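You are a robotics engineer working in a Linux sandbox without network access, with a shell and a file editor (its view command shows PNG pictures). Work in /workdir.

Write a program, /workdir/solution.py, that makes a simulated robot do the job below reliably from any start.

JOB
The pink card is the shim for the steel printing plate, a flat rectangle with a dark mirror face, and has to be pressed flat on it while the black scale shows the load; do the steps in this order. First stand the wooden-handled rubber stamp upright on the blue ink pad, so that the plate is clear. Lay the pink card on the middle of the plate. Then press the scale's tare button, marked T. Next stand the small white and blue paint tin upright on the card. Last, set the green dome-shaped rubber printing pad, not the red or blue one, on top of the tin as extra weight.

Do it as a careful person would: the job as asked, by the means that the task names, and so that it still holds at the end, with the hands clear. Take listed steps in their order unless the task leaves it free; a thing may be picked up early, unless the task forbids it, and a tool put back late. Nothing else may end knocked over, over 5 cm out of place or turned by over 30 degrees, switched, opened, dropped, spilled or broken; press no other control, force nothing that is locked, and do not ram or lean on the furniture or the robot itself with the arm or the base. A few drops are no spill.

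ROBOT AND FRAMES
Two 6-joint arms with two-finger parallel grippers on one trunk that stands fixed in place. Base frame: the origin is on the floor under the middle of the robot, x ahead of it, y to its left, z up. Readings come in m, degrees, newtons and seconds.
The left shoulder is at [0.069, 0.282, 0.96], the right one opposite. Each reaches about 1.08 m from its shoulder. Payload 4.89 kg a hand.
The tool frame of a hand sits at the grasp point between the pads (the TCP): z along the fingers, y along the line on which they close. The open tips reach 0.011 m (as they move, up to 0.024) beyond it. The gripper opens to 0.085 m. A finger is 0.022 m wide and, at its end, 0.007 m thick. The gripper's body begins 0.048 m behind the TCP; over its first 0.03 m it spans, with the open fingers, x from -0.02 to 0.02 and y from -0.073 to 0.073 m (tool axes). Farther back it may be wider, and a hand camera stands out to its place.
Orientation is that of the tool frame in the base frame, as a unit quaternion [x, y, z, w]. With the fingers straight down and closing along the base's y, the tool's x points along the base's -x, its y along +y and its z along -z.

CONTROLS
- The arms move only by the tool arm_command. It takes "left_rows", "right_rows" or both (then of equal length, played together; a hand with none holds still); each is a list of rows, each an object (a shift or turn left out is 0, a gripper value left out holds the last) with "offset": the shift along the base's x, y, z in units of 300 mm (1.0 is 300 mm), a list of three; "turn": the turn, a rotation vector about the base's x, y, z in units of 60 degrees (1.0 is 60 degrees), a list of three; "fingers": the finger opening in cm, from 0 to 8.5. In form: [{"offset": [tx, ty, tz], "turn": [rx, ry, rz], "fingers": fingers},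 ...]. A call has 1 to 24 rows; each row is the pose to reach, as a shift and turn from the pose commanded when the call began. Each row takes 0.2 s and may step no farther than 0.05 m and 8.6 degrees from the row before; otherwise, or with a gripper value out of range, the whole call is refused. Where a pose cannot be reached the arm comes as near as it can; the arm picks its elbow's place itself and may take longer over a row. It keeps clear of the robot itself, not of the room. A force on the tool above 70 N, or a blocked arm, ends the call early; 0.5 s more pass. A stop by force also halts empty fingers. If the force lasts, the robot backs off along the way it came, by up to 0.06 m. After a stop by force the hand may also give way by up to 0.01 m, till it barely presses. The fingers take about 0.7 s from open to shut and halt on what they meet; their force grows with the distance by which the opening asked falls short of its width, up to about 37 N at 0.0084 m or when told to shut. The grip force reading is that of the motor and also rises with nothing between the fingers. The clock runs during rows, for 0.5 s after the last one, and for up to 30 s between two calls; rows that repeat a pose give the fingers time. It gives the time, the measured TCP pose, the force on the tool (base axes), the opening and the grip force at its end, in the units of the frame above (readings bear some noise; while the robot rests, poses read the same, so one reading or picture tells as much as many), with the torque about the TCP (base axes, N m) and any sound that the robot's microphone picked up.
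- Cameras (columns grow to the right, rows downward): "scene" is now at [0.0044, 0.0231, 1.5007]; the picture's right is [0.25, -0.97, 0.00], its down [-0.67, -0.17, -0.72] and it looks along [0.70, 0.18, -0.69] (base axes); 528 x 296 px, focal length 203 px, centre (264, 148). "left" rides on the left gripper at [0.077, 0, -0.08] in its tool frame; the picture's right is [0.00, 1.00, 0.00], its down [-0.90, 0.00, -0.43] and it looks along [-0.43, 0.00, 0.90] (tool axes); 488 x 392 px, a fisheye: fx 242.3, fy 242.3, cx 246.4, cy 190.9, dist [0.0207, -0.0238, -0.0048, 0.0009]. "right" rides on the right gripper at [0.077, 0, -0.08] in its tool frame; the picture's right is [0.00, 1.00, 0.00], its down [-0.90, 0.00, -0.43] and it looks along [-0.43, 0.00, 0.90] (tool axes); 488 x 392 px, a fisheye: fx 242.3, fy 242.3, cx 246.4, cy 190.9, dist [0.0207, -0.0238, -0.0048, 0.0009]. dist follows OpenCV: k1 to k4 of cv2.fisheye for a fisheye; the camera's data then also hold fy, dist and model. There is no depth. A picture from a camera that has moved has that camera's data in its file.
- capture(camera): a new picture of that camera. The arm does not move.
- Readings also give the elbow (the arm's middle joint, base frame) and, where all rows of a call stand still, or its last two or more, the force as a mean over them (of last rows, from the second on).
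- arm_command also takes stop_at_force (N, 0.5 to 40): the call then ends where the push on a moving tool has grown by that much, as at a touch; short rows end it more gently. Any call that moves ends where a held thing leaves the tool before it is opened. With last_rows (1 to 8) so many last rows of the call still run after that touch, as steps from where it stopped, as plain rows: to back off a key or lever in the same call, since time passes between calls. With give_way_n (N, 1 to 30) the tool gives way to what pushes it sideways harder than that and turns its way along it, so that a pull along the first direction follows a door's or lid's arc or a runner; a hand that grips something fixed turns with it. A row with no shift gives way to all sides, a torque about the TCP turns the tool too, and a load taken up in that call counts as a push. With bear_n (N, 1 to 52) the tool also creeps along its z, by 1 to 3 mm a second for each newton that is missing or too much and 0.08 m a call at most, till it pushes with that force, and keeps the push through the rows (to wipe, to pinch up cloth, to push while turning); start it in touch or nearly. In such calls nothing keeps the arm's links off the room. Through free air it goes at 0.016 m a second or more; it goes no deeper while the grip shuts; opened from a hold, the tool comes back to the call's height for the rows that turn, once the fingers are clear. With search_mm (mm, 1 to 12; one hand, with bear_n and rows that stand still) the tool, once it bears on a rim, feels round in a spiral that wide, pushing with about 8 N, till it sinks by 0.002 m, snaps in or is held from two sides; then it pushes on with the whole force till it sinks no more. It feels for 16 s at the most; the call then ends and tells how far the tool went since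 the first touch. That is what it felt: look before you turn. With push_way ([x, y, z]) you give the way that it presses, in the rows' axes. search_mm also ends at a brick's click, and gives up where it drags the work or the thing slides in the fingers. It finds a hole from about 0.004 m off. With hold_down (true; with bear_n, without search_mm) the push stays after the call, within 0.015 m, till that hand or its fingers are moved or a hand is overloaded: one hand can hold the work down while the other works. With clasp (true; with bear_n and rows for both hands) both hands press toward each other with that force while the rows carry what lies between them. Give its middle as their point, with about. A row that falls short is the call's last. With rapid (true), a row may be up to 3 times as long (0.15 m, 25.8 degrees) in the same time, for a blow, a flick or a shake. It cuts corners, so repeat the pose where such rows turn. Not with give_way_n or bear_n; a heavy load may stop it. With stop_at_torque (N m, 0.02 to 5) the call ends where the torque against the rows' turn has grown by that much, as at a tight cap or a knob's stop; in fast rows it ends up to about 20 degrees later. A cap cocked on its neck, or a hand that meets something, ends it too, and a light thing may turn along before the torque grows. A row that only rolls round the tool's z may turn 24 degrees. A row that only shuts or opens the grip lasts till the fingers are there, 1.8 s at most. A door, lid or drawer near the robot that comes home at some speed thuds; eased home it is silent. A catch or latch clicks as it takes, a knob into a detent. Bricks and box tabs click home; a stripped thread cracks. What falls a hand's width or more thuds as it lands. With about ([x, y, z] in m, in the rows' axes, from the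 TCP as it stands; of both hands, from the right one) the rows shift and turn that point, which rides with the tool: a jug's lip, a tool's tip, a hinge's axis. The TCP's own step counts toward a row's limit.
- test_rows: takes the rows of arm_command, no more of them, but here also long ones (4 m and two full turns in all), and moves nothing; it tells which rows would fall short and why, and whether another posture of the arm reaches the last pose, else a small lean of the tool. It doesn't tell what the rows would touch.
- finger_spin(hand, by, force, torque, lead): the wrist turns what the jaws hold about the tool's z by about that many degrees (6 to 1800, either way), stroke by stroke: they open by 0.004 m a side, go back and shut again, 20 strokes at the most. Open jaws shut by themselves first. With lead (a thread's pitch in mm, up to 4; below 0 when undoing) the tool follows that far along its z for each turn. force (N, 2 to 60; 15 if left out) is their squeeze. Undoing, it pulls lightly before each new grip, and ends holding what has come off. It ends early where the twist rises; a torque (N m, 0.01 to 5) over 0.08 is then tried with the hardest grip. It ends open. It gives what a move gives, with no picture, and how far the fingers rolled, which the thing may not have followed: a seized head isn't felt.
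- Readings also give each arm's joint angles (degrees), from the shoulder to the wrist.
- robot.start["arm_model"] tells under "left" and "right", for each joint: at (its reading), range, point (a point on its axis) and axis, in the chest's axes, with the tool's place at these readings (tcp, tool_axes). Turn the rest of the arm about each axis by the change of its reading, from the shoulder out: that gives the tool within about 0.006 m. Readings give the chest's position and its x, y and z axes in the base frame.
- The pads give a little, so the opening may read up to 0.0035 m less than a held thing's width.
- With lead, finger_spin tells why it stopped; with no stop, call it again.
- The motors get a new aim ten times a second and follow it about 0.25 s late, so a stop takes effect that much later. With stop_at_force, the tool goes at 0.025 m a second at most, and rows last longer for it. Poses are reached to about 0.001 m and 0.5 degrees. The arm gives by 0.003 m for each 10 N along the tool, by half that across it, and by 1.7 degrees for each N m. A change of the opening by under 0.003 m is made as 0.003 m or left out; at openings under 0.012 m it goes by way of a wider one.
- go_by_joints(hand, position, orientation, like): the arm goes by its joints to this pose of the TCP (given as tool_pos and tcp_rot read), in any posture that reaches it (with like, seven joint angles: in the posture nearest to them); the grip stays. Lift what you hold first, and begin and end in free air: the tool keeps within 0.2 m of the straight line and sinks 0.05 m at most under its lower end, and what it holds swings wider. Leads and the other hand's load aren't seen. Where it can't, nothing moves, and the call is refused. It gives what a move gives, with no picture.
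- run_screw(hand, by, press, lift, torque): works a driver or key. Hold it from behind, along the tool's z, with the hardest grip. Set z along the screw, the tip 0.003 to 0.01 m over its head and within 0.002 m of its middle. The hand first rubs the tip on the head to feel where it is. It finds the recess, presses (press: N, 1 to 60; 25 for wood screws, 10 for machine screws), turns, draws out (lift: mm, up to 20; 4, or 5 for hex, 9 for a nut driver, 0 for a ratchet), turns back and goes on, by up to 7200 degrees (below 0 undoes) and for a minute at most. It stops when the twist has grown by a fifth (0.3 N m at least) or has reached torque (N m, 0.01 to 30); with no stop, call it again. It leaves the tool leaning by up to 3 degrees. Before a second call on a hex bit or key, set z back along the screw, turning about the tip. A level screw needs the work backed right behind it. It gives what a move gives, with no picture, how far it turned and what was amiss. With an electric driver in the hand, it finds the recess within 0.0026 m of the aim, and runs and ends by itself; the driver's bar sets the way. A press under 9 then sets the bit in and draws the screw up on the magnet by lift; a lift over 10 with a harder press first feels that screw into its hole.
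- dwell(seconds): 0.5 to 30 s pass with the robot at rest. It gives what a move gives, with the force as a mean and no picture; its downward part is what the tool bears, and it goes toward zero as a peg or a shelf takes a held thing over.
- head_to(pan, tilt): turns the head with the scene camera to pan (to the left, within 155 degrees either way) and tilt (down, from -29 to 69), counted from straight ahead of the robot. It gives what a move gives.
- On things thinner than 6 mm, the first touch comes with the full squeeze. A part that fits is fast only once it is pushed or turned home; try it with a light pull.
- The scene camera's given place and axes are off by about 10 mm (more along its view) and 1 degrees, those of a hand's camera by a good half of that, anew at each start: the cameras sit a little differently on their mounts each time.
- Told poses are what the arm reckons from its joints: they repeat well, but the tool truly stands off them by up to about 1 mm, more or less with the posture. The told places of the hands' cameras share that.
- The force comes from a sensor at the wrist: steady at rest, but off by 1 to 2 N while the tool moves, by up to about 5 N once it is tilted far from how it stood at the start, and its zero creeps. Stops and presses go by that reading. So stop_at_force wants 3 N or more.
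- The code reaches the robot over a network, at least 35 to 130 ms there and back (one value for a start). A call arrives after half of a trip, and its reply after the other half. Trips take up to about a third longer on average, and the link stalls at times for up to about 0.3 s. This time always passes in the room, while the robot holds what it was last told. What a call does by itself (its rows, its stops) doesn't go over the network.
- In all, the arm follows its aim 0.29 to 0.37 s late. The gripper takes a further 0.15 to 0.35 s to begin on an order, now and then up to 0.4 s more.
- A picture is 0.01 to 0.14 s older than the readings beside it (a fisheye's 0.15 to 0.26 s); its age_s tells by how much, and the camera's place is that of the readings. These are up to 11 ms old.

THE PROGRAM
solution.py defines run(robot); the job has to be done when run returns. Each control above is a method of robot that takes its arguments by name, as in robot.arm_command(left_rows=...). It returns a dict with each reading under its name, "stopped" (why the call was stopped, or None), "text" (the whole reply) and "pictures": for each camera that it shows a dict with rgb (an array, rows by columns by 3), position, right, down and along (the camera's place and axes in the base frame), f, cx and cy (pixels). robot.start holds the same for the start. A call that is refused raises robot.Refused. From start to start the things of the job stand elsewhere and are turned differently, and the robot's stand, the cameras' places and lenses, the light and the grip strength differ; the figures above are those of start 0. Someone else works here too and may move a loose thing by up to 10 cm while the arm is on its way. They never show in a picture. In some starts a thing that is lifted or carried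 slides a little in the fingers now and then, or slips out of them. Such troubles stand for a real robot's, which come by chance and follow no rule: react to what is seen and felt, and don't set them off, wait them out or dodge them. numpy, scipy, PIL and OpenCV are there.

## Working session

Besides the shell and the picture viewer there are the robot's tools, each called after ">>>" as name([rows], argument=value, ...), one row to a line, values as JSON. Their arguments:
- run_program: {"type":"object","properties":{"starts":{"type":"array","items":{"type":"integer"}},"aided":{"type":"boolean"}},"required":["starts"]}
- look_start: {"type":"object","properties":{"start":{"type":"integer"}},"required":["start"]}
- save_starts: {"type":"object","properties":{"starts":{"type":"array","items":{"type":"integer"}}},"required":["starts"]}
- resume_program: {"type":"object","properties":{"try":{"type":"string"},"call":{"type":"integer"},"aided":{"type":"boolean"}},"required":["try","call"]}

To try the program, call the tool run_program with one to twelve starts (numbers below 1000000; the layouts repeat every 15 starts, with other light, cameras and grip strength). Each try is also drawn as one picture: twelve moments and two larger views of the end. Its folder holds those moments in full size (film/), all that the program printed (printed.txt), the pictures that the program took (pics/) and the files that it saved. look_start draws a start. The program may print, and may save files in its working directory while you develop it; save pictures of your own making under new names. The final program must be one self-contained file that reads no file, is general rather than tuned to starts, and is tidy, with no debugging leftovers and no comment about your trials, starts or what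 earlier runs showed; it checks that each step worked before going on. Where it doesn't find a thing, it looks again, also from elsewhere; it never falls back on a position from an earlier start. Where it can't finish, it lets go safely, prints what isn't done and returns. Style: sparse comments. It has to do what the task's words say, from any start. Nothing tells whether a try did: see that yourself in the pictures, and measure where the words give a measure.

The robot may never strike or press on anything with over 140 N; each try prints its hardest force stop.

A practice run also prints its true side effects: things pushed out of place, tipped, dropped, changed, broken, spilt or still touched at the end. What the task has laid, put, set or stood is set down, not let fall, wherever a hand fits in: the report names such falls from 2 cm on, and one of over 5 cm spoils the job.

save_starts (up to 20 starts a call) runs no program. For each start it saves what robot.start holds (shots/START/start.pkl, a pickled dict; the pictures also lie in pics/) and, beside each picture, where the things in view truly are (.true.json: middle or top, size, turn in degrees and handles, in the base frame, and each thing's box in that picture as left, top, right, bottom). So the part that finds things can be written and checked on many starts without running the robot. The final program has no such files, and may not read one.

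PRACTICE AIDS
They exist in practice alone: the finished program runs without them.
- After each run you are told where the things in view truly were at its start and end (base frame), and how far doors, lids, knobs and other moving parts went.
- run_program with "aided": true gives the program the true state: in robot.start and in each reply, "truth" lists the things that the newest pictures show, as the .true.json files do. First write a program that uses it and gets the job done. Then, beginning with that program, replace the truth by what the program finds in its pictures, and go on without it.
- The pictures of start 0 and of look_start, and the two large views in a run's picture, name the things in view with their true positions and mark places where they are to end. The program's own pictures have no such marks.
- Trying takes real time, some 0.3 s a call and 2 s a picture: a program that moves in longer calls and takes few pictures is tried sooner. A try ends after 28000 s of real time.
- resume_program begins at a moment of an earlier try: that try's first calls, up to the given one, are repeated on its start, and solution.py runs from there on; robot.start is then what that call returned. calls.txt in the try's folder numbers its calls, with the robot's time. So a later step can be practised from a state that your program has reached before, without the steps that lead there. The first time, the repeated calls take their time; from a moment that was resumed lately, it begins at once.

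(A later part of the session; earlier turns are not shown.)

```bash
cd /workdir && ls && cat build.sh && wc -l dev/*.py
```

```text
build.sh
dev
dev_bak1
log.txt
mont.py
pics
runs
shots
show.sh
solution.py
start0
summ.py
v
#!/bin/sh
# build.sh [dev]
cd /workdir/dev && cat core.py view.py survey.py find.py scale.py arm.py room.py job.py > ../solution.py
[ "$1" = dev ] && cat debug.py >> ../solution.py
cd .. && python3 -c "import solution"
   132 dev/arm.py
    79 dev/core.py
    75 dev/debug.py
    20 dev/e1.py
    23 dev/e2.py
    21 dev/e3.py
    14 dev/e4.py
   217 dev/find.py
   541 dev/job.py
    31 dev/kin.py
    61 dev/lib0.py
    56 dev/load.py
    11 dev/m.py
    36 dev/mischief.py
   144 dev/room.py
    88 dev/scale.py
     5 dev/sub.py
    99 dev/survey.py
     7 dev/t1.py
     9 dev/t2.py
    44 dev/t_cal.py
    19 dev/t_col.py
    14 dev/t_crop.py
     9 dev/t_disp.py
     7 dev/t_edge.py
    11 dev/t_find.py
    20 dev/t_map.py
    24 dev/t_room.py
     9 dev/t_sc.py
     7 dev/t_scale.py
    22 dev/t_shape.py
    10 dev/t_zero.py
   109 dev/view.py
    12 dev/vis.py
  1986 total
```

```bash
cd /workdir && ./build.sh && cat dev/core.py dev/view.py dev/survey.py
```

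```text
from collections import Counter
from contextlib import suppress
from functools import cached_property
from itertools import product

import cv2
import numpy as np
from scipy import ndimage
from scipy.optimize import least_squares, minimize
from scipy.spatial import cKDTree
from scipy.spatial.transform import Rotation as Rot

UP = np.array([0.0, 0.0, 1.0])
BENCH = 0.91
SHELF = BENCH + 0.57
PLATE_TOP = BENCH + 0.028
CARRY = 0.044  # clearance under a load: more than it can slide in the fingers


class Unfinished(Exception):
    """A step cannot be completed."""


class Setback(Exception):
    """A move did not go as meant; the step can be tried anew."""


def unit(v):
    return v / np.linalg.norm(v, axis=-1, keepdims=True)


def heading(deg):
    return np.array([np.cos(np.radians(deg)), np.sin(np.radians(deg)), 0.0])


def bearing(v):
    return np.degrees(np.arctan2(v[1], v[0]))


def wrap(deg, period=360.0):
    return (deg + period / 2) % period - period / 2


def spin(deg):
    return Rot.from_euler("z", deg, degrees=True)


def at_height(p, z):
    return np.array([p[0], p[1], z])


def pointing_down(yaw=0.0, lean=0.0):
    """Fingers down, closing across the heading `yaw` and leaning towards it."""
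    yaw, lean = np.broadcast_arrays(yaw, lean)
    return Rot.from_euler("ZY", np.c_[yaw.ravel(), 180.0 - lean.ravel()].squeeze(), degrees=True)


def pointing_ahead(yaw, dip, sign):
    """Fingers one above the other, along the heading `yaw` and dipping below it; camera on the right for sign 1."""
    return pointing_down(yaw, 90.0 - dip) * spin(-90.0 * sign)


def between(start, end, step=0.04, turn=8.0):
    """Evenly spaced poses after `start`, up to and including `end`."""
    shift, twist = end[0] - start[0], (end[1] * start[1].inv()).as_rotvec()
    n = int(np.ceil(max(1e-6, np.linalg.norm(shift) / step, np.degrees(np.linalg.norm(twist)) / turn)))
    return [(start[0] + shift * i / n, Rot.from_rotvec(twist * i / n) * start[1]) for i in range(1, n + 1)]


def cheapest(costs, count=6):
    """Indices of the lowest finite costs, the lowest first."""
    costs = np.asarray(costs)
    order = [i for i in np.argsort(costs, axis=None)[:count] if np.isfinite(costs.flat[i])]
    return [tuple(map(int, np.unravel_index(i, costs.shape))) for i in order]


def tip_reach(opening):
    """How far the fingertips lie beyond the TCP."""
    return float(np.interp(opening, [0.02, 0.04, 0.06, 0.074, 0.085], [0.0242, 0.0226, 0.019, 0.015, 0.011]))


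def ring(radius, z, n=24):
    a = np.arange(n) * 2 * np.pi / n
    return np.c_[radius * np.cos(a), radius * np.sin(a), np.full(n, z)]


def lathe(*profile):
    """Convex body of revolution from (radius, height) pairs."""
    return np.vstack([ring(r, z) for r, z in profile])


def box(xs, ys, zs, n=3):
    return np.stack(np.meshgrid(np.linspace(*xs, n), np.linspace(*ys, n), zs), -1).reshape(-1, 3)


def disc(radius):
    return cv2.getStructuringElement(cv2.MORPH_ELLIPSE, (2 * radius + 1, 2 * radius + 1))


def gripper_parts(opening):
    """Convex parts that cover the gripper as its camera sees it, in the tool frame."""
    half, tip = opening / 2, tip_reach(opening)
    pad = box((-0.012, 0.012), (half - 0.001, half + 0.012), (tip - 0.042, tip - 0.02, tip + 0.001))
    links = np.vstack([box((-0.021, 0.021), (half - 0.004, half + 0.033), (tip - 0.038,)),
                       box((-0.021, 0.021), (0.003, 0.078), (-0.06, -0.085))])
    palm = box((-0.02, 0.04), (-0.04, 0.04), (-0.065, -0.09))
    return [pad, links, pad * [1, -1, 1], links * [1, -1, 1], palm]


# hue, its tolerance, least saturation and least chroma; the bench is grey and has brightness 1
COLOURS = {"pink": (332, 22, 0.09, 0.13), "blue": (221, 14, 0.15, 0.16), "green": (92, 16, 0.22, 0.1),
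           "wood": (32, 12, 0.08, 0.09)}


def colour_cast(rgb):
    """Tint of the bench, which fills most of a picture's bright part."""
    grey = rgb.mean(2)
    bright = grey > 0.55 * np.percentile(grey, 92)
    return np.float32(np.median(rgb[bright] / grey[bright, None], 0))


class View:
    """One picture, with its camera's pose corrected by the mount error (shift, turn)."""

    def __init__(self, picture, mount, cast, gripper):
        self.picture, self.mount, self.gripper = picture, mount, gripper
        self.rgb, self.masks = picture["rgb"], {}
        self.size = np.array(self.rgb.shape[1::-1])
        self.centre = np.array([picture["cx"], picture["cy"]])
        self.angles = np.linspace(0.0, 1.4, 400)
        self.radii = picture["f"] * self.angles * np.polyval([*picture["dist"][::-1], 1.0], self.angles ** 2)
        self.told_axes = np.array([picture[k] for k in ("right", "down", "along")]).T
        smooth = cv2.GaussianBlur(self.rgb.astype(np.float32), (0, 0), 0.8) / cast
        grey = smooth.mean(2)
        self.lit = cv2.erode(ndimage.binary_fill_holes(np.pad(smooth.max(2) > 14, ((1, 1), (0, 0)),
                             constant_values=True))[1:-1].astype(np.uint8), disc(3)) > 0
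        bench = (grey > 0.55 * np.percentile(grey, 92)) & (np.ptp(smooth, axis=2) < 0.18 * grey)
        self.balanced = smooth / (np.median(smooth[bench], 0) if bench.any() else np.float32(160))
        self.hsv = cv2.cvtColor(self.balanced, cv2.COLOR_RGB2HSV)
        self.shade = np.log(self.balanced.mean(2) + 0.1)

    def pose(self):
        turn = cv2.Rodrigues(self.mount[3:])[0]
        return self.picture["position"] + self.told_axes @ self.mount[:3], self.told_axes @ turn

    def project(self, points):
        origin, axes = self.pose()
        local = (np.asarray(points) - origin) @ axes
        side = np.hypot(local[..., 0], local[..., 1]) + 1e-12
        radius = np.interp(np.arctan2(side, local[..., 2]), self.angles, self.radii, right=1e3)
        return self.centre + local[..., :2] * (radius / side)[..., None]

    def rays(self, pixels):
        offset = np.asarray(pixels, float) - self.centre
        radius = np.linalg.norm(offset, axis=-1, keepdims=True) + 1e-9
        angle = np.interp(radius, self.radii, self.angles)
        return np.concatenate([offset / radius * np.sin(angle), np.cos(angle)], -1) @ self.pose()[1].T

    def on_plane(self, pixels, z):
        origin, rays = self.pose()[0], self.rays(pixels)
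        return origin + rays * ((z - origin[2]) / np.minimum(rays[..., 2:], -0.05))

    def sample(self, image, points):
        uv = self.project(points).astype(np.float32)
        return cv2.remap(image, uv[..., 0], uv[..., 1], cv2.INTER_LINEAR)

    def draw(self, parts, corner=(0, 0), size=None, zoom=1):
        """Silhouette of convex parts in a window of the picture."""
        width, height = map(int, self.size if size is None else size)
        canvas = np.zeros((height * zoom, width * zoom), np.uint8)
        for part in parts:
            outline = ((self.project(part) - corner + 0.5) * zoom - 0.5) * 16
            cv2.fillConvexPoly(canvas, cv2.convexHull(outline.round().astype(np.int32)), 255, cv2.LINE_8, 4)
        return cv2.resize(canvas, (width, height), interpolation=cv2.INTER_AREA).astype(np.float32) / 255

    @cached_property
    def open_sight(self):
        """1 where the picture shows the room, 0 on the gripper and outside the lens's circle."""
        return (self.lit & (cv2.dilate(self.draw(self.gripper), disc(2)) == 0)).astype(np.float32)

    def coloured(self, name):
        if name not in self.masks:
            hue, spread, saturation, chroma = COLOURS[name]
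            h, s, v = cv2.split(self.hsv)
            tint = s * v * (np.abs(wrap(h - hue)) < spread) * (s > saturation)
            strong = tint > np.maximum(chroma, 0.45 * cv2.dilate(tint, disc(2)))
            self.masks[name] = cv2.morphologyEx(np.uint8(strong), cv2.MORPH_CLOSE, disc(1))
        return self.masks[name]


def grid(low, high, z, cell):
    x, y = np.meshgrid(np.arange(low[0], high[0], cell), np.arange(low[1], high[1], cell), indexing="ij")
    return np.dstack([x, y, np.full_like(x, z)])


def mosaic(views, points, share):
    """Brightness at `points`: the value that this share of the views that see them fall below."""
    layers = []
    for view in views:
        clear, bright = cv2.split(view.sample(np.dstack([view.open_sight, view.hsv[..., 2]]), points))
        steep = unit(view.pose()[0] - points)[..., 2] > 0.45
        layers.append(np.where(steep & (clear > 0.99), bright, np.inf))
    layers = np.sort(layers, 0)
    count = np.isfinite(layers).sum(0)
    return np.where(count > 0, np.take_along_axis(layers, (count * share).astype(int)[None], 0)[0], 1.0)


def grain(view, points):
    """The fine texture seen at `points`, and where it is bright enough to be the bench top."""
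    grey = view.rgb.astype(np.float32).mean(2)
    seen = view.sample(np.log(grey + 8), points)
    bright = cv2.erode((seen > np.log(0.3 * np.percentile(grey, 75) + 8)).astype(np.uint8), disc(1))
    fine = cv2.GaussianBlur(seen, (0, 0), 0.8) - cv2.GaussianBlur(seen, (0, 0), 3.0)
    return np.clip(fine, -0.05, 0.05), bright


def peak_offset(before, top, after):
    return (after - before) / (2 * (2 * top - after - before) + 1e-9)


def texture_matches(views, z, search, cell=0.0015, half=16):
    """Pixels that show the same spot of the bench, for each pair of views."""
    middle = np.mean([v.pose()[0] for v in views], 0)
    points = grid(middle - 0.4, middle + 0.45, z, cell)
    grains, span, found = [grain(v, points) for v in views], half + search, []
    for i, j in zip(*np.triu_indices(len(views), 1)):
        usable = cv2.erode(grains[i][1] & grains[j][1], np.ones((2 * half + 1,) * 2))
        pairs = []
        for r in range(span, points.shape[0] - span, 24):
            for c in range(span, points.shape[1] - span, 24):
                if not usable[r, c]:
                    continue
                score = cv2.matchTemplate(grains[j][0][r - span:r + span + 1, c - span:c + span + 1],
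                                          grains[i][0][r - half:r + half + 1, c - half:c + half + 1],
                                          cv2.TM_CCOEFF_NORMED)
                _, best, _, (v, u) = cv2.minMaxLoc(score)
                if best > 0.45 and 0 < min(u, v) and max(u, v) < 2 * search:
                    shift = [u + peak_offset(*score[u - 1:u + 2, v]) - search,
                             v + peak_offset(*score[u, v - 1:v + 2]) - search, 0]
                    pairs.append((points[r, c], points[r, c] + np.multiply(shift, cell)))
        if pairs:
            pairs = np.array(pairs)
            found.append((views[i], views[j], views[i].project(pairs[:, 0]), views[j].project(pairs[:, 1])))
    return found


def calibrate(views, z):
    """Solves the views' shared mount error, in place; tells whether the views now agree."""
    mount = views[0].mount
    for search in (14, 4):
        matches = texture_matches(views, z, search)
        if sum(len(m[2]) for m in matches) < 60:
            return False

        def misfit(x):
            mount[:] = x
            gaps = [(a.on_plane(p, z) - b.on_plane(q, z))[:, :2].ravel() for a, b, p, q in matches]
            return np.concatenate([*gaps, 0.05 * x]) / 0.0005

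        left = misfit(least_squares(misfit, mount.copy(), loss="cauchy", x_scale=0.001).x)
    return np.median(np.abs(left)) < 2.0


def stereo(first, second, step=0.004):
    """Points seen in two views taken a short way apart."""
    if (second.pose()[0] - first.pose()[0]) @ first.told_axes[:, 0] < 0:
        first, second = second, first
    eye, base = first.pose()[0], second.pose()[0] - first.pose()[0]
    across = unit(base)
    ahead = unit(first.told_axes[:, 2] - across * (first.told_axes[:, 2] @ across))
    roll, swing = np.meshgrid(np.arange(-0.8, 0.8, step), np.arange(-1.45, 1.0, step), indexing="ij")
    outward = np.cos(roll)[..., None] * ahead + np.sin(roll)[..., None] * np.cross(ahead, across)
    rays = np.cos(swing)[..., None] * outward + np.sin(swing)[..., None] * across
    pair = [v.sample(cv2.GaussianBlur(v.rgb, (0, 0), 0.7), v.pose()[0] + rays) for v in (first, second)]
    matcher = cv2.StereoSGBM_create(0, 96, 5, P1=400, P2=2400, disp12MaxDiff=1, preFilterCap=31,
                                    uniquenessRatio=15, speckleWindowSize=150, speckleRange=1,
                                    mode=cv2.STEREO_SGBM_MODE_HH)
    shift = matcher.compute(*pair).astype(np.float32) / 16
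    columns, rows = np.meshgrid(*[np.arange(n, dtype=np.float32) for n in shift.shape[::-1]])
    a = pair[0].astype(np.float32).mean(2)
    b = cv2.remap(pair[1], columns - shift, rows, cv2.INTER_LINEAR).astype(np.float32).mean(2)
    a_rise, b_rise = (cv2.Sobel(g, -1, 1, 0) / 8 for g in (a, b))
    both, a_power, b_power = (cv2.blur(g, (7, 7)) for g in (a_rise * b_rise, a_rise ** 2, b_rise ** 2))
    sure = (shift > 8) & (both > 0.42 * (a_power + b_power)) & (a_power > 1.0)
    sure &= cv2.erode(np.minimum(a, b), disc(2)) > 0.25 * np.percentile(a, 80)
    parallax = shift[sure] * step
    return eye + rays[sure] * (np.linalg.norm(base) * np.cos(swing[sure] - parallax) / np.sin(parallax))[:, None]
```

```bash
cd /workdir && cat dev/find.py dev/scale.py
```

```text
GOOD_MATCH = 0.66


def attitude(pose):
    """Rotation matrix of a pose: x, y, z, yaw, and a tilt after it as a rotation vector about x and y."""
    return cv2.Rodrigues(np.radians([*pose[4:], 0.0]))[0] @ cv2.Rodrigues(np.radians([0.0, 0.0, pose[3]]))[0]


class Thing:
    """Convex parts about the middle of a thing's foot: its whole `body` and the `marks` of its colour."""

    def __init__(self, name, body, colour=None, marks=None, period=None, cue=None):
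        self.name, self.body, self.colour, self.marks = name, body, colour, marks or body
        self.period, self.cue = period, cue
        self.position, self.yaw, self.tilt = None, 0.0, np.zeros(2)
        self.seen = self.fallen = False

    @property
    def pose(self):
        return np.r_[self.position, self.yaw, self.tilt]

    @pose.setter
    def pose(self, pose):
        self.position, self.yaw, self.tilt = pose[:3], pose[3], pose[4:]

    @property
    def tipping(self):
        return Rot.from_rotvec([*self.tilt, 0.0], degrees=True)

    @property
    def top(self):
        return at_height(self.position, np.vstack(self.placed(self.body))[:, 2].max())

    def placed(self, parts, pose=None):
        pose = self.pose if pose is None else pose
        axes = attitude(pose).T
        return [part @ axes + pose[:3] for part in parts]


def dark_rim(view, thing, pose):
    """How much of a line round the felt shows the dark case."""
    a = np.radians(np.arange(0, 360, 9))
    reach = 1 / np.maximum(np.abs(np.cos(a)) / 0.0525, np.abs(np.sin(a)) / 0.0335)
    rim = thing.placed([np.c_[reach * np.cos(a), reach * np.sin(a), np.full(len(a), 0.015)]], pose)
    return np.mean(view.sample(view.hsv[..., 2], np.array(rim)) < 0.75)


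def lid_rings(view, thing, pose):
    """How clearly the lid's rings circle the blue dot."""
    circles = np.array(thing.placed([ring(r, 0.0715, 48) for r in np.arange(0.016, 0.037, 0.001)], pose))
    rise = np.diff(view.sample(view.hsv[..., 2], circles), axis=0)
    return min(1.0, 4 * np.mean(rise.mean(1) ** 2) / (np.mean(rise ** 2) + 1e-4))


def make_stamp():
    knob = [(0.0163 * np.cos(a), 0.0627 + 0.0153 * np.sin(a)) for a in np.radians([-20, 0, 25, 50, 75])]
    handle = [lathe((0.0068, 0.017), (0.0068, 0.032)), lathe((0.0068, 0.032), *knob)]
    block = [box((-0.031, 0.031), (-0.016, 0.016), (foot, 0.017)) for foot in (0.0, 0.0056)]
    return Thing("stamp", [block[0], *handle], "wood", [block[1], *handle], period=180)


def make_felt():
    return Thing("ink pad", [box((-0.055, 0.055), (-0.037, 0.037), (0.0, 0.014))], "blue",
                 [box((-0.048, 0.048), (-0.029, 0.029), (0.014,))], period=180, cue=dark_rim)


def make_card():
    return Thing("card", [box((-0.0635, 0.0635), (-0.038, 0.038), (0.0, 0.0015), 5)], "pink", period=180)


def make_tin():
    return Thing("tin", [lathe((0.037, 0.0), (0.037, 0.072))], "blue", [ring(0.011, 0.0715)], cue=lid_rings)


def make_dome():
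    dome = lathe((0.0275, 0.01), (0.026, 0.031), (0.016, 0.051), (0.003, 0.056))
    return Thing("green pad", [lathe((0.041, 0.0), (0.041, 0.008)), dome], "green", [dome])


class Window:
    """The part of a view around a thing's supposed place, for comparing outlines."""

    def __init__(self, view, thing, pose, covers):
        self.view, self.thing = view, thing
        outline = view.project(np.vstack(thing.placed(thing.marks, pose)))
        border = 5 + 0.15 * np.ptp(outline, axis=0).max()
        self.corner = np.clip(outline.min(0) - border, 0, view.size - 2).astype(int)
        self.size = np.clip(outline.max(0) + border, self.corner + 2, view.size).astype(int) - self.corner
        area = np.s_[self.corner[1]:self.corner[1] + self.size[1], self.corner[0]:self.corner[0] + self.size[0]]
        self.seen = view.coloured(thing.colour)[area].astype(np.float32)
        covered = cv2.dilate(view.draw(covers, self.corner, self.size), disc(2)) > 0
        clear = view.open_sight[area] * ~covered
        self.weight = np.maximum(clear, self.seen)
        whole = cv2.contourArea(cv2.convexHull(outline.astype(np.float32)))
        drawn = self.drawn(pose)
        within = cv2.contourArea(cv2.convexHull(np.clip(outline, 0, view.size).astype(np.float32)))
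        self.visible, self.clear = ((drawn * mask).sum() / (drawn.sum() + 1) * within / (whole + 1)
                                    for mask in (self.weight, clear))
        if thing.name == "tin" and unit(view.pose()[0] - thing.placed([0.07 * UP], pose)[0]) @ attitude(pose)[:, 2] < 0.2:
            self.visible = 0.0
        body = thing.placed(thing.body, pose)
        floor = np.vstack(body)[:, 2].min()
        if floor > BENCH + 0.025 and thing.name != "card":
            mirror = view.draw([part * [1, 1, -1] + 2 * floor * UP for part in body], self.corner, self.size)
            self.weight *= (cv2.dilate(mirror, disc(1)) == 0) | (drawn > 0)

    def drawn(self, pose):
        return self.view.draw(self.thing.placed(self.thing.marks, pose), self.corner, self.size, 3)

    def misfit(self, pose):
        return cv2.GaussianBlur((self.drawn(pose) - self.seen) * self.weight, (0, 0), 1.5).ravel()

    def overlap(self, pose):
        drawn = self.drawn(pose)
        return (np.minimum(drawn, self.seen) * self.weight).sum() / (
            (np.maximum(drawn, self.seen) * self.weight).sum() + 1)


def fit_outline(thing, views, pose, covers, expected=False, free=False):
    """Moves `pose` till the thing's outline matches the views, its height and tilt too if `free`; gives the match."""
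    steps = np.diag([0.001, 0.001, 0.001, 1.5, 2.0, 2.0])[[True, True, free, bool(thing.period), free, free]]
    for stage in range(3):
        windows = [w for w in (Window(v, thing, pose, covers) for v in views) if w.visible > 0.3]
        windows = sorted(windows, key=lambda w: -w.visible * w.size.prod() ** 0.25)[:5]
        if not windows:
            return pose, 0.0
        if stage == 0 and thing.period:
            turned = [pose + [0, 0, 0, a, 0, 0] for a in range(0, thing.period, 20)]
            pose = max(turned, key=lambda p: sum(w.overlap(p) for w in windows))
        matches = np.array([w.overlap(pose) for w in windows])
        if matches.max() < (0.25, 0.5, 0.6)[stage]:
            return pose, 0.0
        best = [w for w, m in zip(windows, matches) if m >= 0.8 * np.median(matches)]

        def misfit(p):
            return np.concatenate([w.misfit(p) for w in best])

        for _ in range(6):
            slope = np.array([misfit(pose + d) - misfit(pose - d) for d in steps]) / 2
            move = np.linalg.solve(slope @ slope.T + 0.05 * np.eye(len(steps)), -slope @ misfit(pose))
            pose = pose + np.clip(move, -5, 5) @ steps
            if np.abs(move).max() < 0.1:
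                break
    if not expected and max(w.clear for w in windows) < 0.55:
        return pose, 0.0
    matches = np.sort([w.overlap(pose) for w in windows])
    cue = max(thing.cue(w.view, thing, pose) for w in best) if thing.cue and not expected else 1.0
    return pose, matches[len(matches) // 3:].mean() * cue


def guesses(thing, views, z, allowed):
    """Places at height `z` where a patch of the thing's colour has about its size."""
    middle, found = np.vstack(thing.marks)[:, 2].mean(), []
    for view in views:
        _, _, stats, centres = cv2.connectedComponentsWithStats(view.coloured(thing.colour))
        large = np.flatnonzero(stats[1:, cv2.CC_STAT_AREA] > 25) + 1
        for (_, _, width, height, area), centre in zip(stats[large], centres[large]):
            pose = np.r_[view.on_plane(centre, z + middle)[:2], z, thing.yaw, 0, 0]
            if not allowed(pose) or np.linalg.norm(pose[:2] - view.pose()[0][:2]) > 0.55:
                continue
            drawn = view.draw(thing.placed(thing.marks, pose))
            if 0.3 * drawn.sum() < area < 2.0 * drawn.sum() and max(width, height) < 2.6 * np.sqrt(drawn.sum()):
                pose[:2] += pose[:2] - view.on_plane(ndimage.center_of_mass(drawn)[::-1], z + middle)[:2]
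                found.append((abs(np.log(area / drawn.sum())), pose))
    kept = []
    for _, pose in sorted(found, key=lambda item: item[0]):
        if all(np.linalg.norm(pose[:2] - other[:2]) > 0.015 for other in kept):
            kept.append(pose)
    return kept[:8]


def spot(thing, views, z, allowed, covers):
    """Updates the thing's place from the views; tells whether they show it upright with its foot at `z`."""
    known = [] if thing.position is None else [np.r_[thing.position[:2], z, thing.yaw, 0, 0]]
    best, best_match = None, GOOD_MATCH
    for guess in known + guesses(thing, views, z, allowed):
        pose, match = fit_outline(thing, views, guess, covers, expected=bool(known) and guess is known[0])
        if match > best_match and allowed(pose):
            best, best_match = pose, match
        if best_match > 0.8:
            break
    if best is not None:
        thing.pose = best
    return best is not None


def colour_clumps(thing, views, reach):
    """Middles of the spaces round the thing's last place that have its colour in most views."""
    step = reach / 40
    space = np.array([grid(thing.position - reach, thing.position + reach, z, step)
                      for z in np.arange(BENCH, BENCH + 0.15, step)])
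    points = np.vstack(space)
    votes = [v.sample(np.float32(v.coloured(thing.colour)), points) for v in views]
    voters = sum(np.maximum(v.sample(v.open_sight, points), vote) for v, vote in zip(views, votes))
    share = np.where(sum(votes) > 1.5, sum(votes) / (voters + 0.1), 0).reshape(space.shape[:3])
    clumps, count = ndimage.label(share > max(0.3, 0.8 * share.max()), np.ones((3, 3, 3)))
    middles = [space[clumps == i + 1].mean(0) for i in range(count)]
    return sorted(middles, key=lambda middle: np.linalg.norm((middle - thing.position)[:2]))[:3]


def spot_fallen(thing, views, reach, covers):
    """Updates the thing's place, in whatever attitude it rests, from views from several sides."""
    tilts = [np.zeros(2)] + [angle * heading(a)[:2] for angle in (20, 55, 95) for a in range(0, 360, 30)]
    yaws, middle, fits = range(0, thing.period or 1, 45), np.vstack(thing.marks).mean(0), []
    for centre in colour_clumps(thing, views, reach):
        near = sorted(views, key=lambda v: np.linalg.norm(v.pose()[0] - centre))[:4]
        poses = [np.r_[centre, yaw, tilt] for yaw, tilt in product(yaws, tilts[:13] if thing.name == "card" else tilts)]
        poses = [np.r_[centre - attitude(pose) @ middle, pose[3:]] for pose in poses]
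        poses.sort(key=lambda p: -sum(w.overlap(p) * w.visible for w in (Window(v, thing, p, covers) for v in near)))
        fits += [fit_outline(thing, near, pose, covers, free=True) for pose in poses[:4]]
    fits = [(pose, match) for pose, match in fits
            if match > GOOD_MATCH and np.vstack(thing.placed(thing.body, pose))[:, 2].min() > BENCH - 0.012]
    if fits:
        thing.pose = max(fits, key=lambda fit: fit[1])[0]
    return bool(fits)


# in the plate's frame: middle along x, half length, half width, foot and top
PLATE = (0.0, 0.075, 0.05, -0.01, 0.0)
CASE = (-0.022, 0.11, 0.085, -0.028, -0.01)
DISPLAY = (-0.108, 0.012, 0.03, -0.0095, -0.0095)
TARE = np.array([-0.108, -0.055, -0.008])


def make_scale():
    """The scale with the plate on it, about the middle of the plate's face."""
    return Thing("scale", [box((x - a, x + a), (-b, b), (low, high)) for x, a, b, low, high in (PLATE, CASE)])


def edge_steps(view, pose, shape, gap):
    """Rise in brightness out across the edges of a box, at its top and at its foot, and which sides face the view."""
    x, a, b, low, high = shape
    t = np.linspace(-0.8, 0.8, 16)[:, None]
    normals = np.repeat([[1, 0, 0], [-1, 0, 0], [0, 1, 0], [0, -1, 0]], len(t), 0)
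    rim = (normals + np.tile(t, (4, 1)) * normals[:, [1, 0, 2]]) * [a, b, 0] + [x, 0, 0]
    turn = spin(pose[2]).as_matrix().T
    rim, normals = rim @ turn + at_height(pose, PLATE_TOP), normals @ turn
    probes = np.array([rim + z * UP + side * gap * normals for z in (high, low) for side in (-1, 1)])
    shade, clear = view.sample(view.shade, probes), view.sample(view.open_sight, probes).min(0)
    return (shade[1] - shade[0]) * clear, (shade[3] - shade[2]) * clear, np.sum((view.pose()[0] - rim) * normals, 1) > 0


def scale_match(views, pose, gap):
    total = 0.0
    for view in views:
        top, foot, facing = edge_steps(view, pose, CASE, gap)
        total += np.tanh(np.maximum(np.where(facing, foot, top), 0) / 0.8).mean()
        top, foot, facing = edge_steps(view, pose, PLATE, gap)
        total += (np.tanh(np.abs(top) / 0.4) + 0.5 * facing * np.tanh(np.abs(foot) / 0.4)).mean()
        total += 0.5 * np.tanh(np.maximum(-edge_steps(view, pose, DISPLAY, gap)[0], 0) / 0.8).mean()
    return total / len(views)


def scale_guesses(views, near):
    """The two ways in which the scale may stand on the darkest patch of its size near a place."""
    points = grid(near[:2] - 0.28, near[:2] + 0.28, BENCH + 0.015, 0.004)
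    bright = np.float32(np.clip(mosaic(views, points, 0.25), 0.3, 0.8))
    around, found = grid((-0.16, -0.16), (0.161, 0.161), 0, 0.004), []
    for yaw in range(-90, 90, 6):
        beyond = np.maximum(np.abs(around @ heading(yaw)) - CASE[1], np.abs(around @ heading(yaw + 90)) - CASE[2])
        band = np.abs(beyond) < 0.02
        pattern = np.float32(band * (np.sign(beyond) - np.sign(beyond[band]).mean()))
        _, best, _, (j, i) = cv2.minMaxLoc(cv2.matchTemplate(bright, pattern, cv2.TM_CCORR))
        found.append((best, yaw, points[i + 40, j + 40]))
    _, yaw, middle = max(found, key=lambda item: item[0])
    return [np.r_[(middle - CASE[0] * heading(turn))[:2], turn] for turn in (yaw, yaw + 180)]


def fit_scale(views, pose):
    """Moves the plate's `pose` (x, y, yaw) till the scale's edges match the views; gives it with the match."""
    face = grid(pose[:2] - 0.1, pose[:2] + 0.1, PLATE_TOP, 0.02)
    views = sorted(views, key=lambda v: -v.sample(v.open_sight, face).mean())[:4]
    for gap in (0.005, 0.0025, 0.0012):
        simplex = pose + np.vstack([np.zeros(3), np.diag([gap, gap, 500 * gap])])
        fit = minimize(lambda p: -scale_match(views, p, gap), pose, method="Nelder-Mead",
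                       options={"initial_simplex": simplex, "maxfev": 60})
        pose = fit.x
    return pose, -fit.fun


def spot_scale(scale, views, near):
    """Updates the scale's place from the views; tells whether they show it."""
    known = None if scale.position is None else np.r_[scale.position[:2], scale.yaw]

    def unmoved(pose):
        return known is not None and np.linalg.norm(pose[:2] - known[:2]) < 0.012 and abs(wrap(pose[2] - known[2])) < 6

    pose, match = (known, 0.0) if known is None else fit_scale(views, known)
    if match < 0.4 or not unmoved(pose):
        pose, match = max((fit_scale(views, guess) for guess in scale_guesses(views, near)), key=lambda fit: fit[1])
    if match > 0.4:
        pose = known + 0.25 * wrap(pose - known) if unmoved(pose) else pose
        scale.position, scale.yaw = at_height(pose, PLATE_TOP), wrap(pose[2])
    return match > 0.4


def shows_zero(scale, view):
    """Whether the display holds just one digit and its unit; None where it cannot be read."""
    face = scale.placed([grid((DISPLAY[0] - 0.006, -0.025), (DISPLAY[0] + 0.007, 0.025), DISPLAY[3], 0.0005)])[0]
    shade = view.sample(view.shade, face)
    ink = np.abs(shade[:, 2:] - shade[:, :-2]).mean(0)
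    middle, ends = ink[22:-22].mean(), np.r_[ink[:10], ink[-10:]].mean()
    return None if middle < 0.01 or view.sample(view.open_sight, face).min() < 0.5 else ends < 0.4 * middle
```

```bash
cd /workdir && cat dev/arm.py dev/room.py
```

```text
SIDES = {"left": 1, "right": -1}


def posture(side, positions, axes):
    """For TCP poses: whether the arm reaches them, its stretch, its last joint's angle and points along its links."""
    s = SIDES[side]
    base = np.array([0.06, 0.42 * s, 0.96])
    x, y, z = np.moveaxis(axes, -1, 0)
    wrist = positions - 0.242 * z - base
    pan = np.arctan2(wrist[:, 1], wrist[:, 0]) + s * np.arcsin(np.minimum(0.134 / np.hypot(*wrist[:, :2].T), 1))
    ahead = np.c_[np.cos(pan), np.sin(pan), 0 * pan]
    aside = np.cross(UP, ahead)
    link = unit(np.cross(z, aside))
    knuckle = wrist - 0.1 * link
    forearm = knuckle + 0.134 * s * aside
    out, up = np.sum(forearm * ahead, 1), forearm[:, 2]
    stretch = np.hypot(out, up)
    bend = np.arccos(np.clip((stretch ** 2 - 0.425 ** 2 - 0.392 ** 2) / (2 * 0.425 * 0.392), -1, 1))
    tilt = np.arctan2(out, up) - np.arctan2(0.392 * np.sin(bend), 0.425 + 0.392 * np.cos(bend))
    elbow = 0.425 * (np.sin(tilt)[:, None] * ahead + np.cos(tilt)[:, None] * UP)
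    roll = -s * np.degrees(np.arctan2(np.sum(y * link, 1), -np.sum(x * link, 1)))
    reached = (0.25 < stretch) & (stretch < 0.803) & (np.abs(roll) < 168) & (np.abs(np.sum(z * aside, 1)) < 0.93)
    links = [a + (b - a) * t for a, b in ((elbow, forearm), (forearm, knuckle), (knuckle, wrist))
             for t in (0.25, 0.5, 0.75, 1.0)]
    return reached, stretch, roll, base + np.stack(links, 1)


def shell(xs, ys, zs):
    """Points on the faces of a box."""
    axes = [np.linspace(a, b, int(np.ceil((b - a) / 0.012)) + 1) for a, b in (xs, ys, zs)]
    points = np.stack(np.meshgrid(*axes, indexing="ij"), -1)
    outer = np.ones(points.shape[:3], bool)
    outer[1:-1, 1:-1, 1:-1] = False
    return points[outer]


def hand_points(opening):
    """Points on the gripper, its camera and the wrist, in the tool frame."""
    half, tip = opening / 2, tip_reach(opening)
    finger = np.vstack([shell((-0.011, 0.011), (half, half + 0.008), (tip - 0.038, tip)),
                        shell((-0.019, 0.019), (half - 0.002, half + 0.026), (tip - 0.056, tip - 0.04)),
                        shell((-0.02, 0.02), (0.025, 0.062 + 0.13 * opening), (-0.105, tip - 0.06))])
    return np.vstack([finger, finger * [1, -1, 1], shell((-0.03, 0.03), (-0.025, 0.025), (-0.07, -0.07)),
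                      shell((-0.056, 0.062), (-0.018, 0.018), (-0.14, -0.095)),
                      shell((0.062, 0.102), (-0.018, 0.018), (-0.115, -0.072)),
                      *[ring(0.044, z, 20) for z in np.arange(-0.08, -0.24, -0.025)]])


class Hand:
    def __init__(self, robot, side):
        self.robot, self.side = robot, side
        self.mount, self.cast = np.zeros(6), None
        self.thing, self.load, self.foot, self.hold = None, [], None, None
        self.read(robot.start)

    def read(self, reply):
        self.position = np.array(reply[self.side + "_tool_pos"])
        self.rotation = Rot.from_quat(reply[self.side + "_tcp_rot"])
        self.opening = reply[self.side + "_opening"]
        self.clicked = "click" in reply["text"]
        if self.thing:
            axes = (self.rotation * self.hold).as_matrix()
            tilt = np.degrees(np.arccos(min(axes[2, 2], 1.0))) * heading(bearing(axes[:, 2]) + 90)
            yaw = bearing(Rot.from_rotvec(-tilt, degrees=True).apply(axes[:, 0]))
            self.thing.pose = np.r_[self.position + self.rotation.apply(self.foot), yaw, tilt[:2]]
        return reply["stopped"]

    def in_room(self, parts):
        return [self.rotation.apply(part) + self.position for part in parts]

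    def take(self, thing):
        back = self.rotation.inv()
        self.thing, self.load = thing, [back.apply(part - self.position) for part in thing.placed(thing.body)]
        self.foot, self.hold = back.apply(thing.position - self.position), back * Rot.from_matrix(attitude(thing.pose))

    def leave(self, fallen=False):
        self.thing.seen, self.thing.fallen, self.thing.tilt = False, fallen, np.zeros(2)
        self.thing, self.load = None, []

    def command(self, poses, opening=None, **options):
        """One call through the poses; gives why it stopped, if it did."""
        openings = [None] * len(poses) if opening is None else np.broadcast_to(opening, len(poses))
        axes = [1, 1, "bear_n" not in options]
        rows = [{"offset": ((position - self.position) * axes / 0.3).tolist(),
                 "turn": ((rotation * self.rotation.inv()).as_rotvec(degrees=True) / 60).tolist(),
                 **({} if width is None else {"fingers": float(np.clip(100 * width, 0, 8.5))})}
                for (position, rotation), width in zip(poses, openings)]
        stopped = self.read(self.robot.arm_command(**{self.side + "_rows": rows}, **options))
        if stopped and "left the tool" in stopped and self.thing:
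            name = self.thing.name
            self.leave(fallen=True)
            raise Setback(f"the {name} slipped out")
        return stopped

    def follow(self, path, step=0.04, turn=8.0, **options):
        """Moves through the path's poses; gives why it stopped early, if it did."""
        path = list(path)
        while path:
            poses = [(self.position, self.rotation)]
            while path and len(poses) <= 24:
                leg, space = between(poses[-1], path[0], step, turn), 25 - len(poses)
                poses += leg[:space]
                if len(leg) <= space:
                    path.pop(0)
            stopped = self.command(poses[1:], **options)
            if stopped or np.linalg.norm((self.position - poses[-1][0])[:2 if "bear_n" in options else 3]) > 0.015:
                return stopped or "fell short"
        return None

    def move(self, position, rotation=None, **options):
        return self.follow([(position, self.rotation if rotation is None else rotation)], **options)

    def grip(self, opening):
        self.command([(self.position, self.rotation)] * 3, opening)

    def touch_down(self, position, force, beyond=0.012):
        """Comes down on `position`, slowly at the last; tells whether something stopped it."""
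        if self.position[2] > position[2] + 0.009:
            self.move(position + 0.006 * UP, step=0.005, stop_at_force=force)
        stopped = self.move(position - beyond * UP, step=0.0015, stop_at_force=force)
        if stopped and self.position[2] > position[2] + 0.003:
            stopped = self.move(position - beyond * UP, step=0.0015, stop_at_force=force + 2)
        return bool(stopped)

    def look(self):
        self.read(self.robot.dwell(seconds=0.5))
        picture = self.robot.capture(camera=self.side)["pictures"][self.side]
        if self.cast is None:
            self.cast = colour_cast(picture["rgb"])
        return View(picture, self.mount, self.cast, self.in_room(gripper_parts(self.opening)))


def front_edge(views):
    """Slope and offset of the bench's front edge, x = slope * y + offset."""
    xs, ys = np.arange(0.2, 0.6, 0.002), np.arange(-0.45, 0.6, 0.01)
    bright = np.clip(mosaic(views, np.dstack(np.broadcast_arrays(xs[:, None], ys, BENCH)), 0.5), 0.3, 0.8)
    rise = ndimage.gaussian_filter1d(bright, 1.5, axis=0, order=1) * (np.roll(bright, 5, 0) < 0.6)
    slopes = np.arange(-0.3, 0.3, 0.004)
    rows = (xs[:, None] + slopes[:, None, None] * ys - xs[0]) / 0.002
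    score = ndimage.map_coordinates(rise, [rows, np.broadcast_to(np.arange(len(ys)), rows.shape)], order=1).sum(2)
    i, j = np.unravel_index(score.argmax(), score.shape)
    return slopes[i], xs[j]


class Room:
    """Height map of the bench: what stands there for good, and the things of the job where last seen."""

    LOW, HIGH, CELL, DEPTH = np.array([0.0, -1.0]), np.array([1.3, 1.0]), 0.004, 0.635

    def __init__(self, views, things):
        self.things = things
        self.slope, self.offset = front_edge(views)
        self.cells = grid(self.LOW, self.HIGH, BENCH, self.CELL)
        inward = self.inward(self.cells)
        self.bare = np.float32(np.select([inward < -0.004, inward > self.DEPTH], [0.7, 2.0], BENCH))
        self.tall, self.low = np.zeros_like(self.bare), np.zeros_like(self.bare)

    def inward(self, points):
        """How far behind the front edge."""
        return (points[..., 0] - self.slope * points[..., 1] - self.offset) / np.hypot(1, self.slope)

    def on_bench(self, point):
        return 0.0 < self.inward(point) < self.DEPTH - 0.02 and abs(point[1]) < 0.85

    def index(self, points):
        cell = np.rint((points[..., :2] - self.LOW) / self.CELL).astype(int)
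        return tuple(np.moveaxis(np.clip(cell, 0, np.array(self.bare.shape) - 1), -1, 0))

    def heights(self, things):
        heights = np.zeros_like(self.bare)
        for thing in things:
            for part in thing.placed(thing.body) if thing.position is not None else ():
                layer = np.zeros_like(heights)
                cv2.fillConvexPoly(layer, cv2.convexHull(np.int32(self.index(part)[::-1]).T.copy()), part[:, 2].max())
                heights = np.maximum(heights, layer)
        return heights

    def furnish(self, views, cloud):
        """Enters what is not part of the job: tall things from stereo points, low ones by their darkness."""
        known = cv2.dilate(self.heights(self.things), disc(3))
        floor = np.maximum(known[self.index(cloud)] + 0.03, BENCH + 0.02)
        cloud = cloud[(floor < cloud[:, 2]) & (cloud[:, 2] < BENCH + 0.29)]
        cloud = cloud[cKDTree(cloud).query_ball_point(cloud, 0.008, return_length=True) > 12]
        self.tall[:] = 0
        np.maximum.at(self.tall, self.index(cloud), cloud[:, 2] + 0.006)
        groups, _ = ndimage.label(cv2.dilate(self.tall, disc(2)))
        self.tall[np.bincount(groups.ravel(), self.tall.ravel() > 0)[groups] < 16] = 0
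        self.tall = cv2.morphologyEx(self.tall, cv2.MORPH_CLOSE, disc(4))
        bright = np.uint8(np.clip(100 * mosaic(views, self.cells, 0.6), 0, 255))
        dark = (bright < 0.7 * cv2.medianBlur(bright, 61)) & (self.inward(self.cells) > 0.012) & (known == 0)
        dark = cv2.morphologyEx(cv2.morphologyEx(np.uint8(dark), cv2.MORPH_CLOSE, disc(6)), cv2.MORPH_OPEN, disc(2))
        self.low = np.float32(dark * (BENCH + 0.018))

    def relief(self, margin, without=(), low=True):
        layers = [self.bare, self.tall, self.low * low, self.heights([t for t in self.things if t not in without])]
        return cv2.dilate(np.maximum.reduce(layers), disc(round(margin / self.CELL)))

    def space(self, free):
        """Distance to the nearest cell that is not free; below zero in those."""
        return (ndimage.distance_transform_edt(free) - ndimage.distance_transform_edt(~free)) * self.CELL

    def free_spot(self, thing):
        """A bare piece of the bench near a thing, in easy reach."""
        space = self.space(np.abs(self.relief(0, [thing]) - BENCH) < 0.001)
        remote = np.maximum(self.inward(self.cells) - 0.3, 0) + np.maximum(np.abs(self.cells[..., 1]) - 0.45, 0)
        cost = np.linalg.norm(self.cells - thing.position, axis=2) + 8 * np.maximum(0.1 - space, 0) + 2 * remote
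        spot = Thing("bench", [np.zeros((1, 3))])
        spot.position = self.cells[cheapest(cost, 1)[0]]
        return spot

    def sunk(self, relief, points):
        """How deep the deepest of each set of points lies in the relief."""
        return (relief[self.index(points)] - points[..., 2]).max(-1)

    def cramped(self, links):
        """Cost of the arm's links being up among the wall shelf's brackets; infinite at the shelf itself."""
        inward, top = self.inward(links) + 0.06, links[..., 2] + 0.075
        brackets = np.interp(inward, (0.5, 0.6, 0.66), (SHELF, SHELF - 0.08, SHELF - 0.19))
        return np.where(inward < 0.38, 0, np.where(top > SHELF, np.inf, 100 * np.maximum(top - brackets, 0))).max(-1)

    def ease(self, hand, positions, rotations, opening, without=(), rise=0.07, slack=-0.003):
        """Cost of poses: low where there is room and the arm is at ease, infinite where it cannot go."""
        axes = rotations.as_matrix()
        positions = np.broadcast_to(positions, (len(axes), 3))
        reached, stretch, roll, links = posture(hand.side, positions, axes)
        reached_above, _, _, links_above = posture(hand.side, positions + rise * UP, axes)
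        reached &= reached_above & (self.sunk(self.relief(0.065), links) < -0.06)
        points = positions[:, None] + hand_points(opening) @ axes.swapaxes(1, 2)
        cost = np.where(reached, 30 * np.maximum(stretch - 0.75, 0) + (roll / 170) ** 2, np.inf)
        cost += self.cramped(links_above)
        for margin, price in ((0.004, np.inf), (0.008, 6.0), (0.016, 3.0), (0.024, 1.5), (0.036, 0.5)):
            cost[self.sunk(self.relief(margin, without, margin > 0.004), points) > slack] += price
        return cost

    def route(self, hand, position, rotation):
        """Poses that take the hand and its load clear of everything to above `position`, or None."""
        start, body = hand.position, np.vstack([hand_points(hand.opening), *hand.load])
        swing = (rotation * hand.rotation.inv()).as_quat()
        twist = wrap(2 * np.degrees(np.arctan2(swing[2], swing[3])))
        swing = (spin(-twist) * rotation * hand.rotation.inv()).as_rotvec()
        shift = (position - start) * [1, 1, 0]
        across = heading(bearing(shift) + 90)
        detours = [(0.5, 0.0)] + [(t, d) for t in (0.0, 0.5, 1.0) for d in (-0.24, -0.16, -0.08, 0.08, 0.16, 0.24)]
        wide, best, least = self.relief(0.075, [hand.thing]), None, np.inf
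        for margin, gap in ((0.024, CARRY), (0.012, CARRY)) if hand.load else ((0.032, 0.04), (0.012, 0.01)):
            relief = self.relief(margin, [hand.thing])
            for turn, (along, aside) in product((twist, twist - np.copysign(360, twist)), detours):
                corners = np.array([start, start + along * shift + aside * across, start + shift])
                run = np.r_[0, np.cumsum(np.linalg.norm(np.diff(corners, axis=0), axis=1) + 1e-6)]
                effort = run[-1] + 0.001 * abs(turn)
                if effort > least or (aside and self.inward(corners[1]) < 0.06):
                    continue
                t = np.linspace(0, 1, 2 + int(max(run[-1] / 0.02, (abs(turn) + 60 * np.linalg.norm(swing)) / 6)))
                path = np.c_[np.interp(t * run[-1], run, corners[:, 0]), np.interp(t * run[-1], run, corners[:, 1]),
                             start[2] + t * (position[2] - start[2])]
                turns = Rot.from_rotvec(np.outer(t * turn, UP), degrees=True) * Rot.from_rotvec(np.outer(t, swing))
                turns = turns * hand.rotation
                axes = turns.as_matrix()
                if hand.load:
                    path[:, 2] = min(start[2], position[2]) - 0.1
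                depth = self.sunk(relief, path[:, None] + body @ axes.swapaxes(1, 2)) + gap
                path[:, 2] += np.maximum(depth, 0)
                path[:, 2] += np.maximum(self.sunk(wide, posture(hand.side, path, axes)[3]) + 0.065, 0)
                path[[0, -1], 2] = np.maximum(path[[0, -1], 2], [start[2], position[2]])
                peaks = ndimage.maximum_filter1d(path[:, 2], 3)
                path[:, 2] = (peaks - 0.02 * len(t) * np.abs(t - t[:, None])).max(1)
                reached, _, roll, links = posture(hand.side, path, axes)
                cost = effort + (25 * run[-1] if hand.load else 2) * np.mean(path[:, 2] - min(start[2], position[2]))
                cost += 0.05 * self.cramped(links).max()
                if reached[t > 0.1].all() and np.abs(np.diff(roll)).max() < 60 and path[:, 2].max() < 1.26 and cost < least:
                    best, least = list(zip(path, turns)), cost
            if best:
                break
        return best
```

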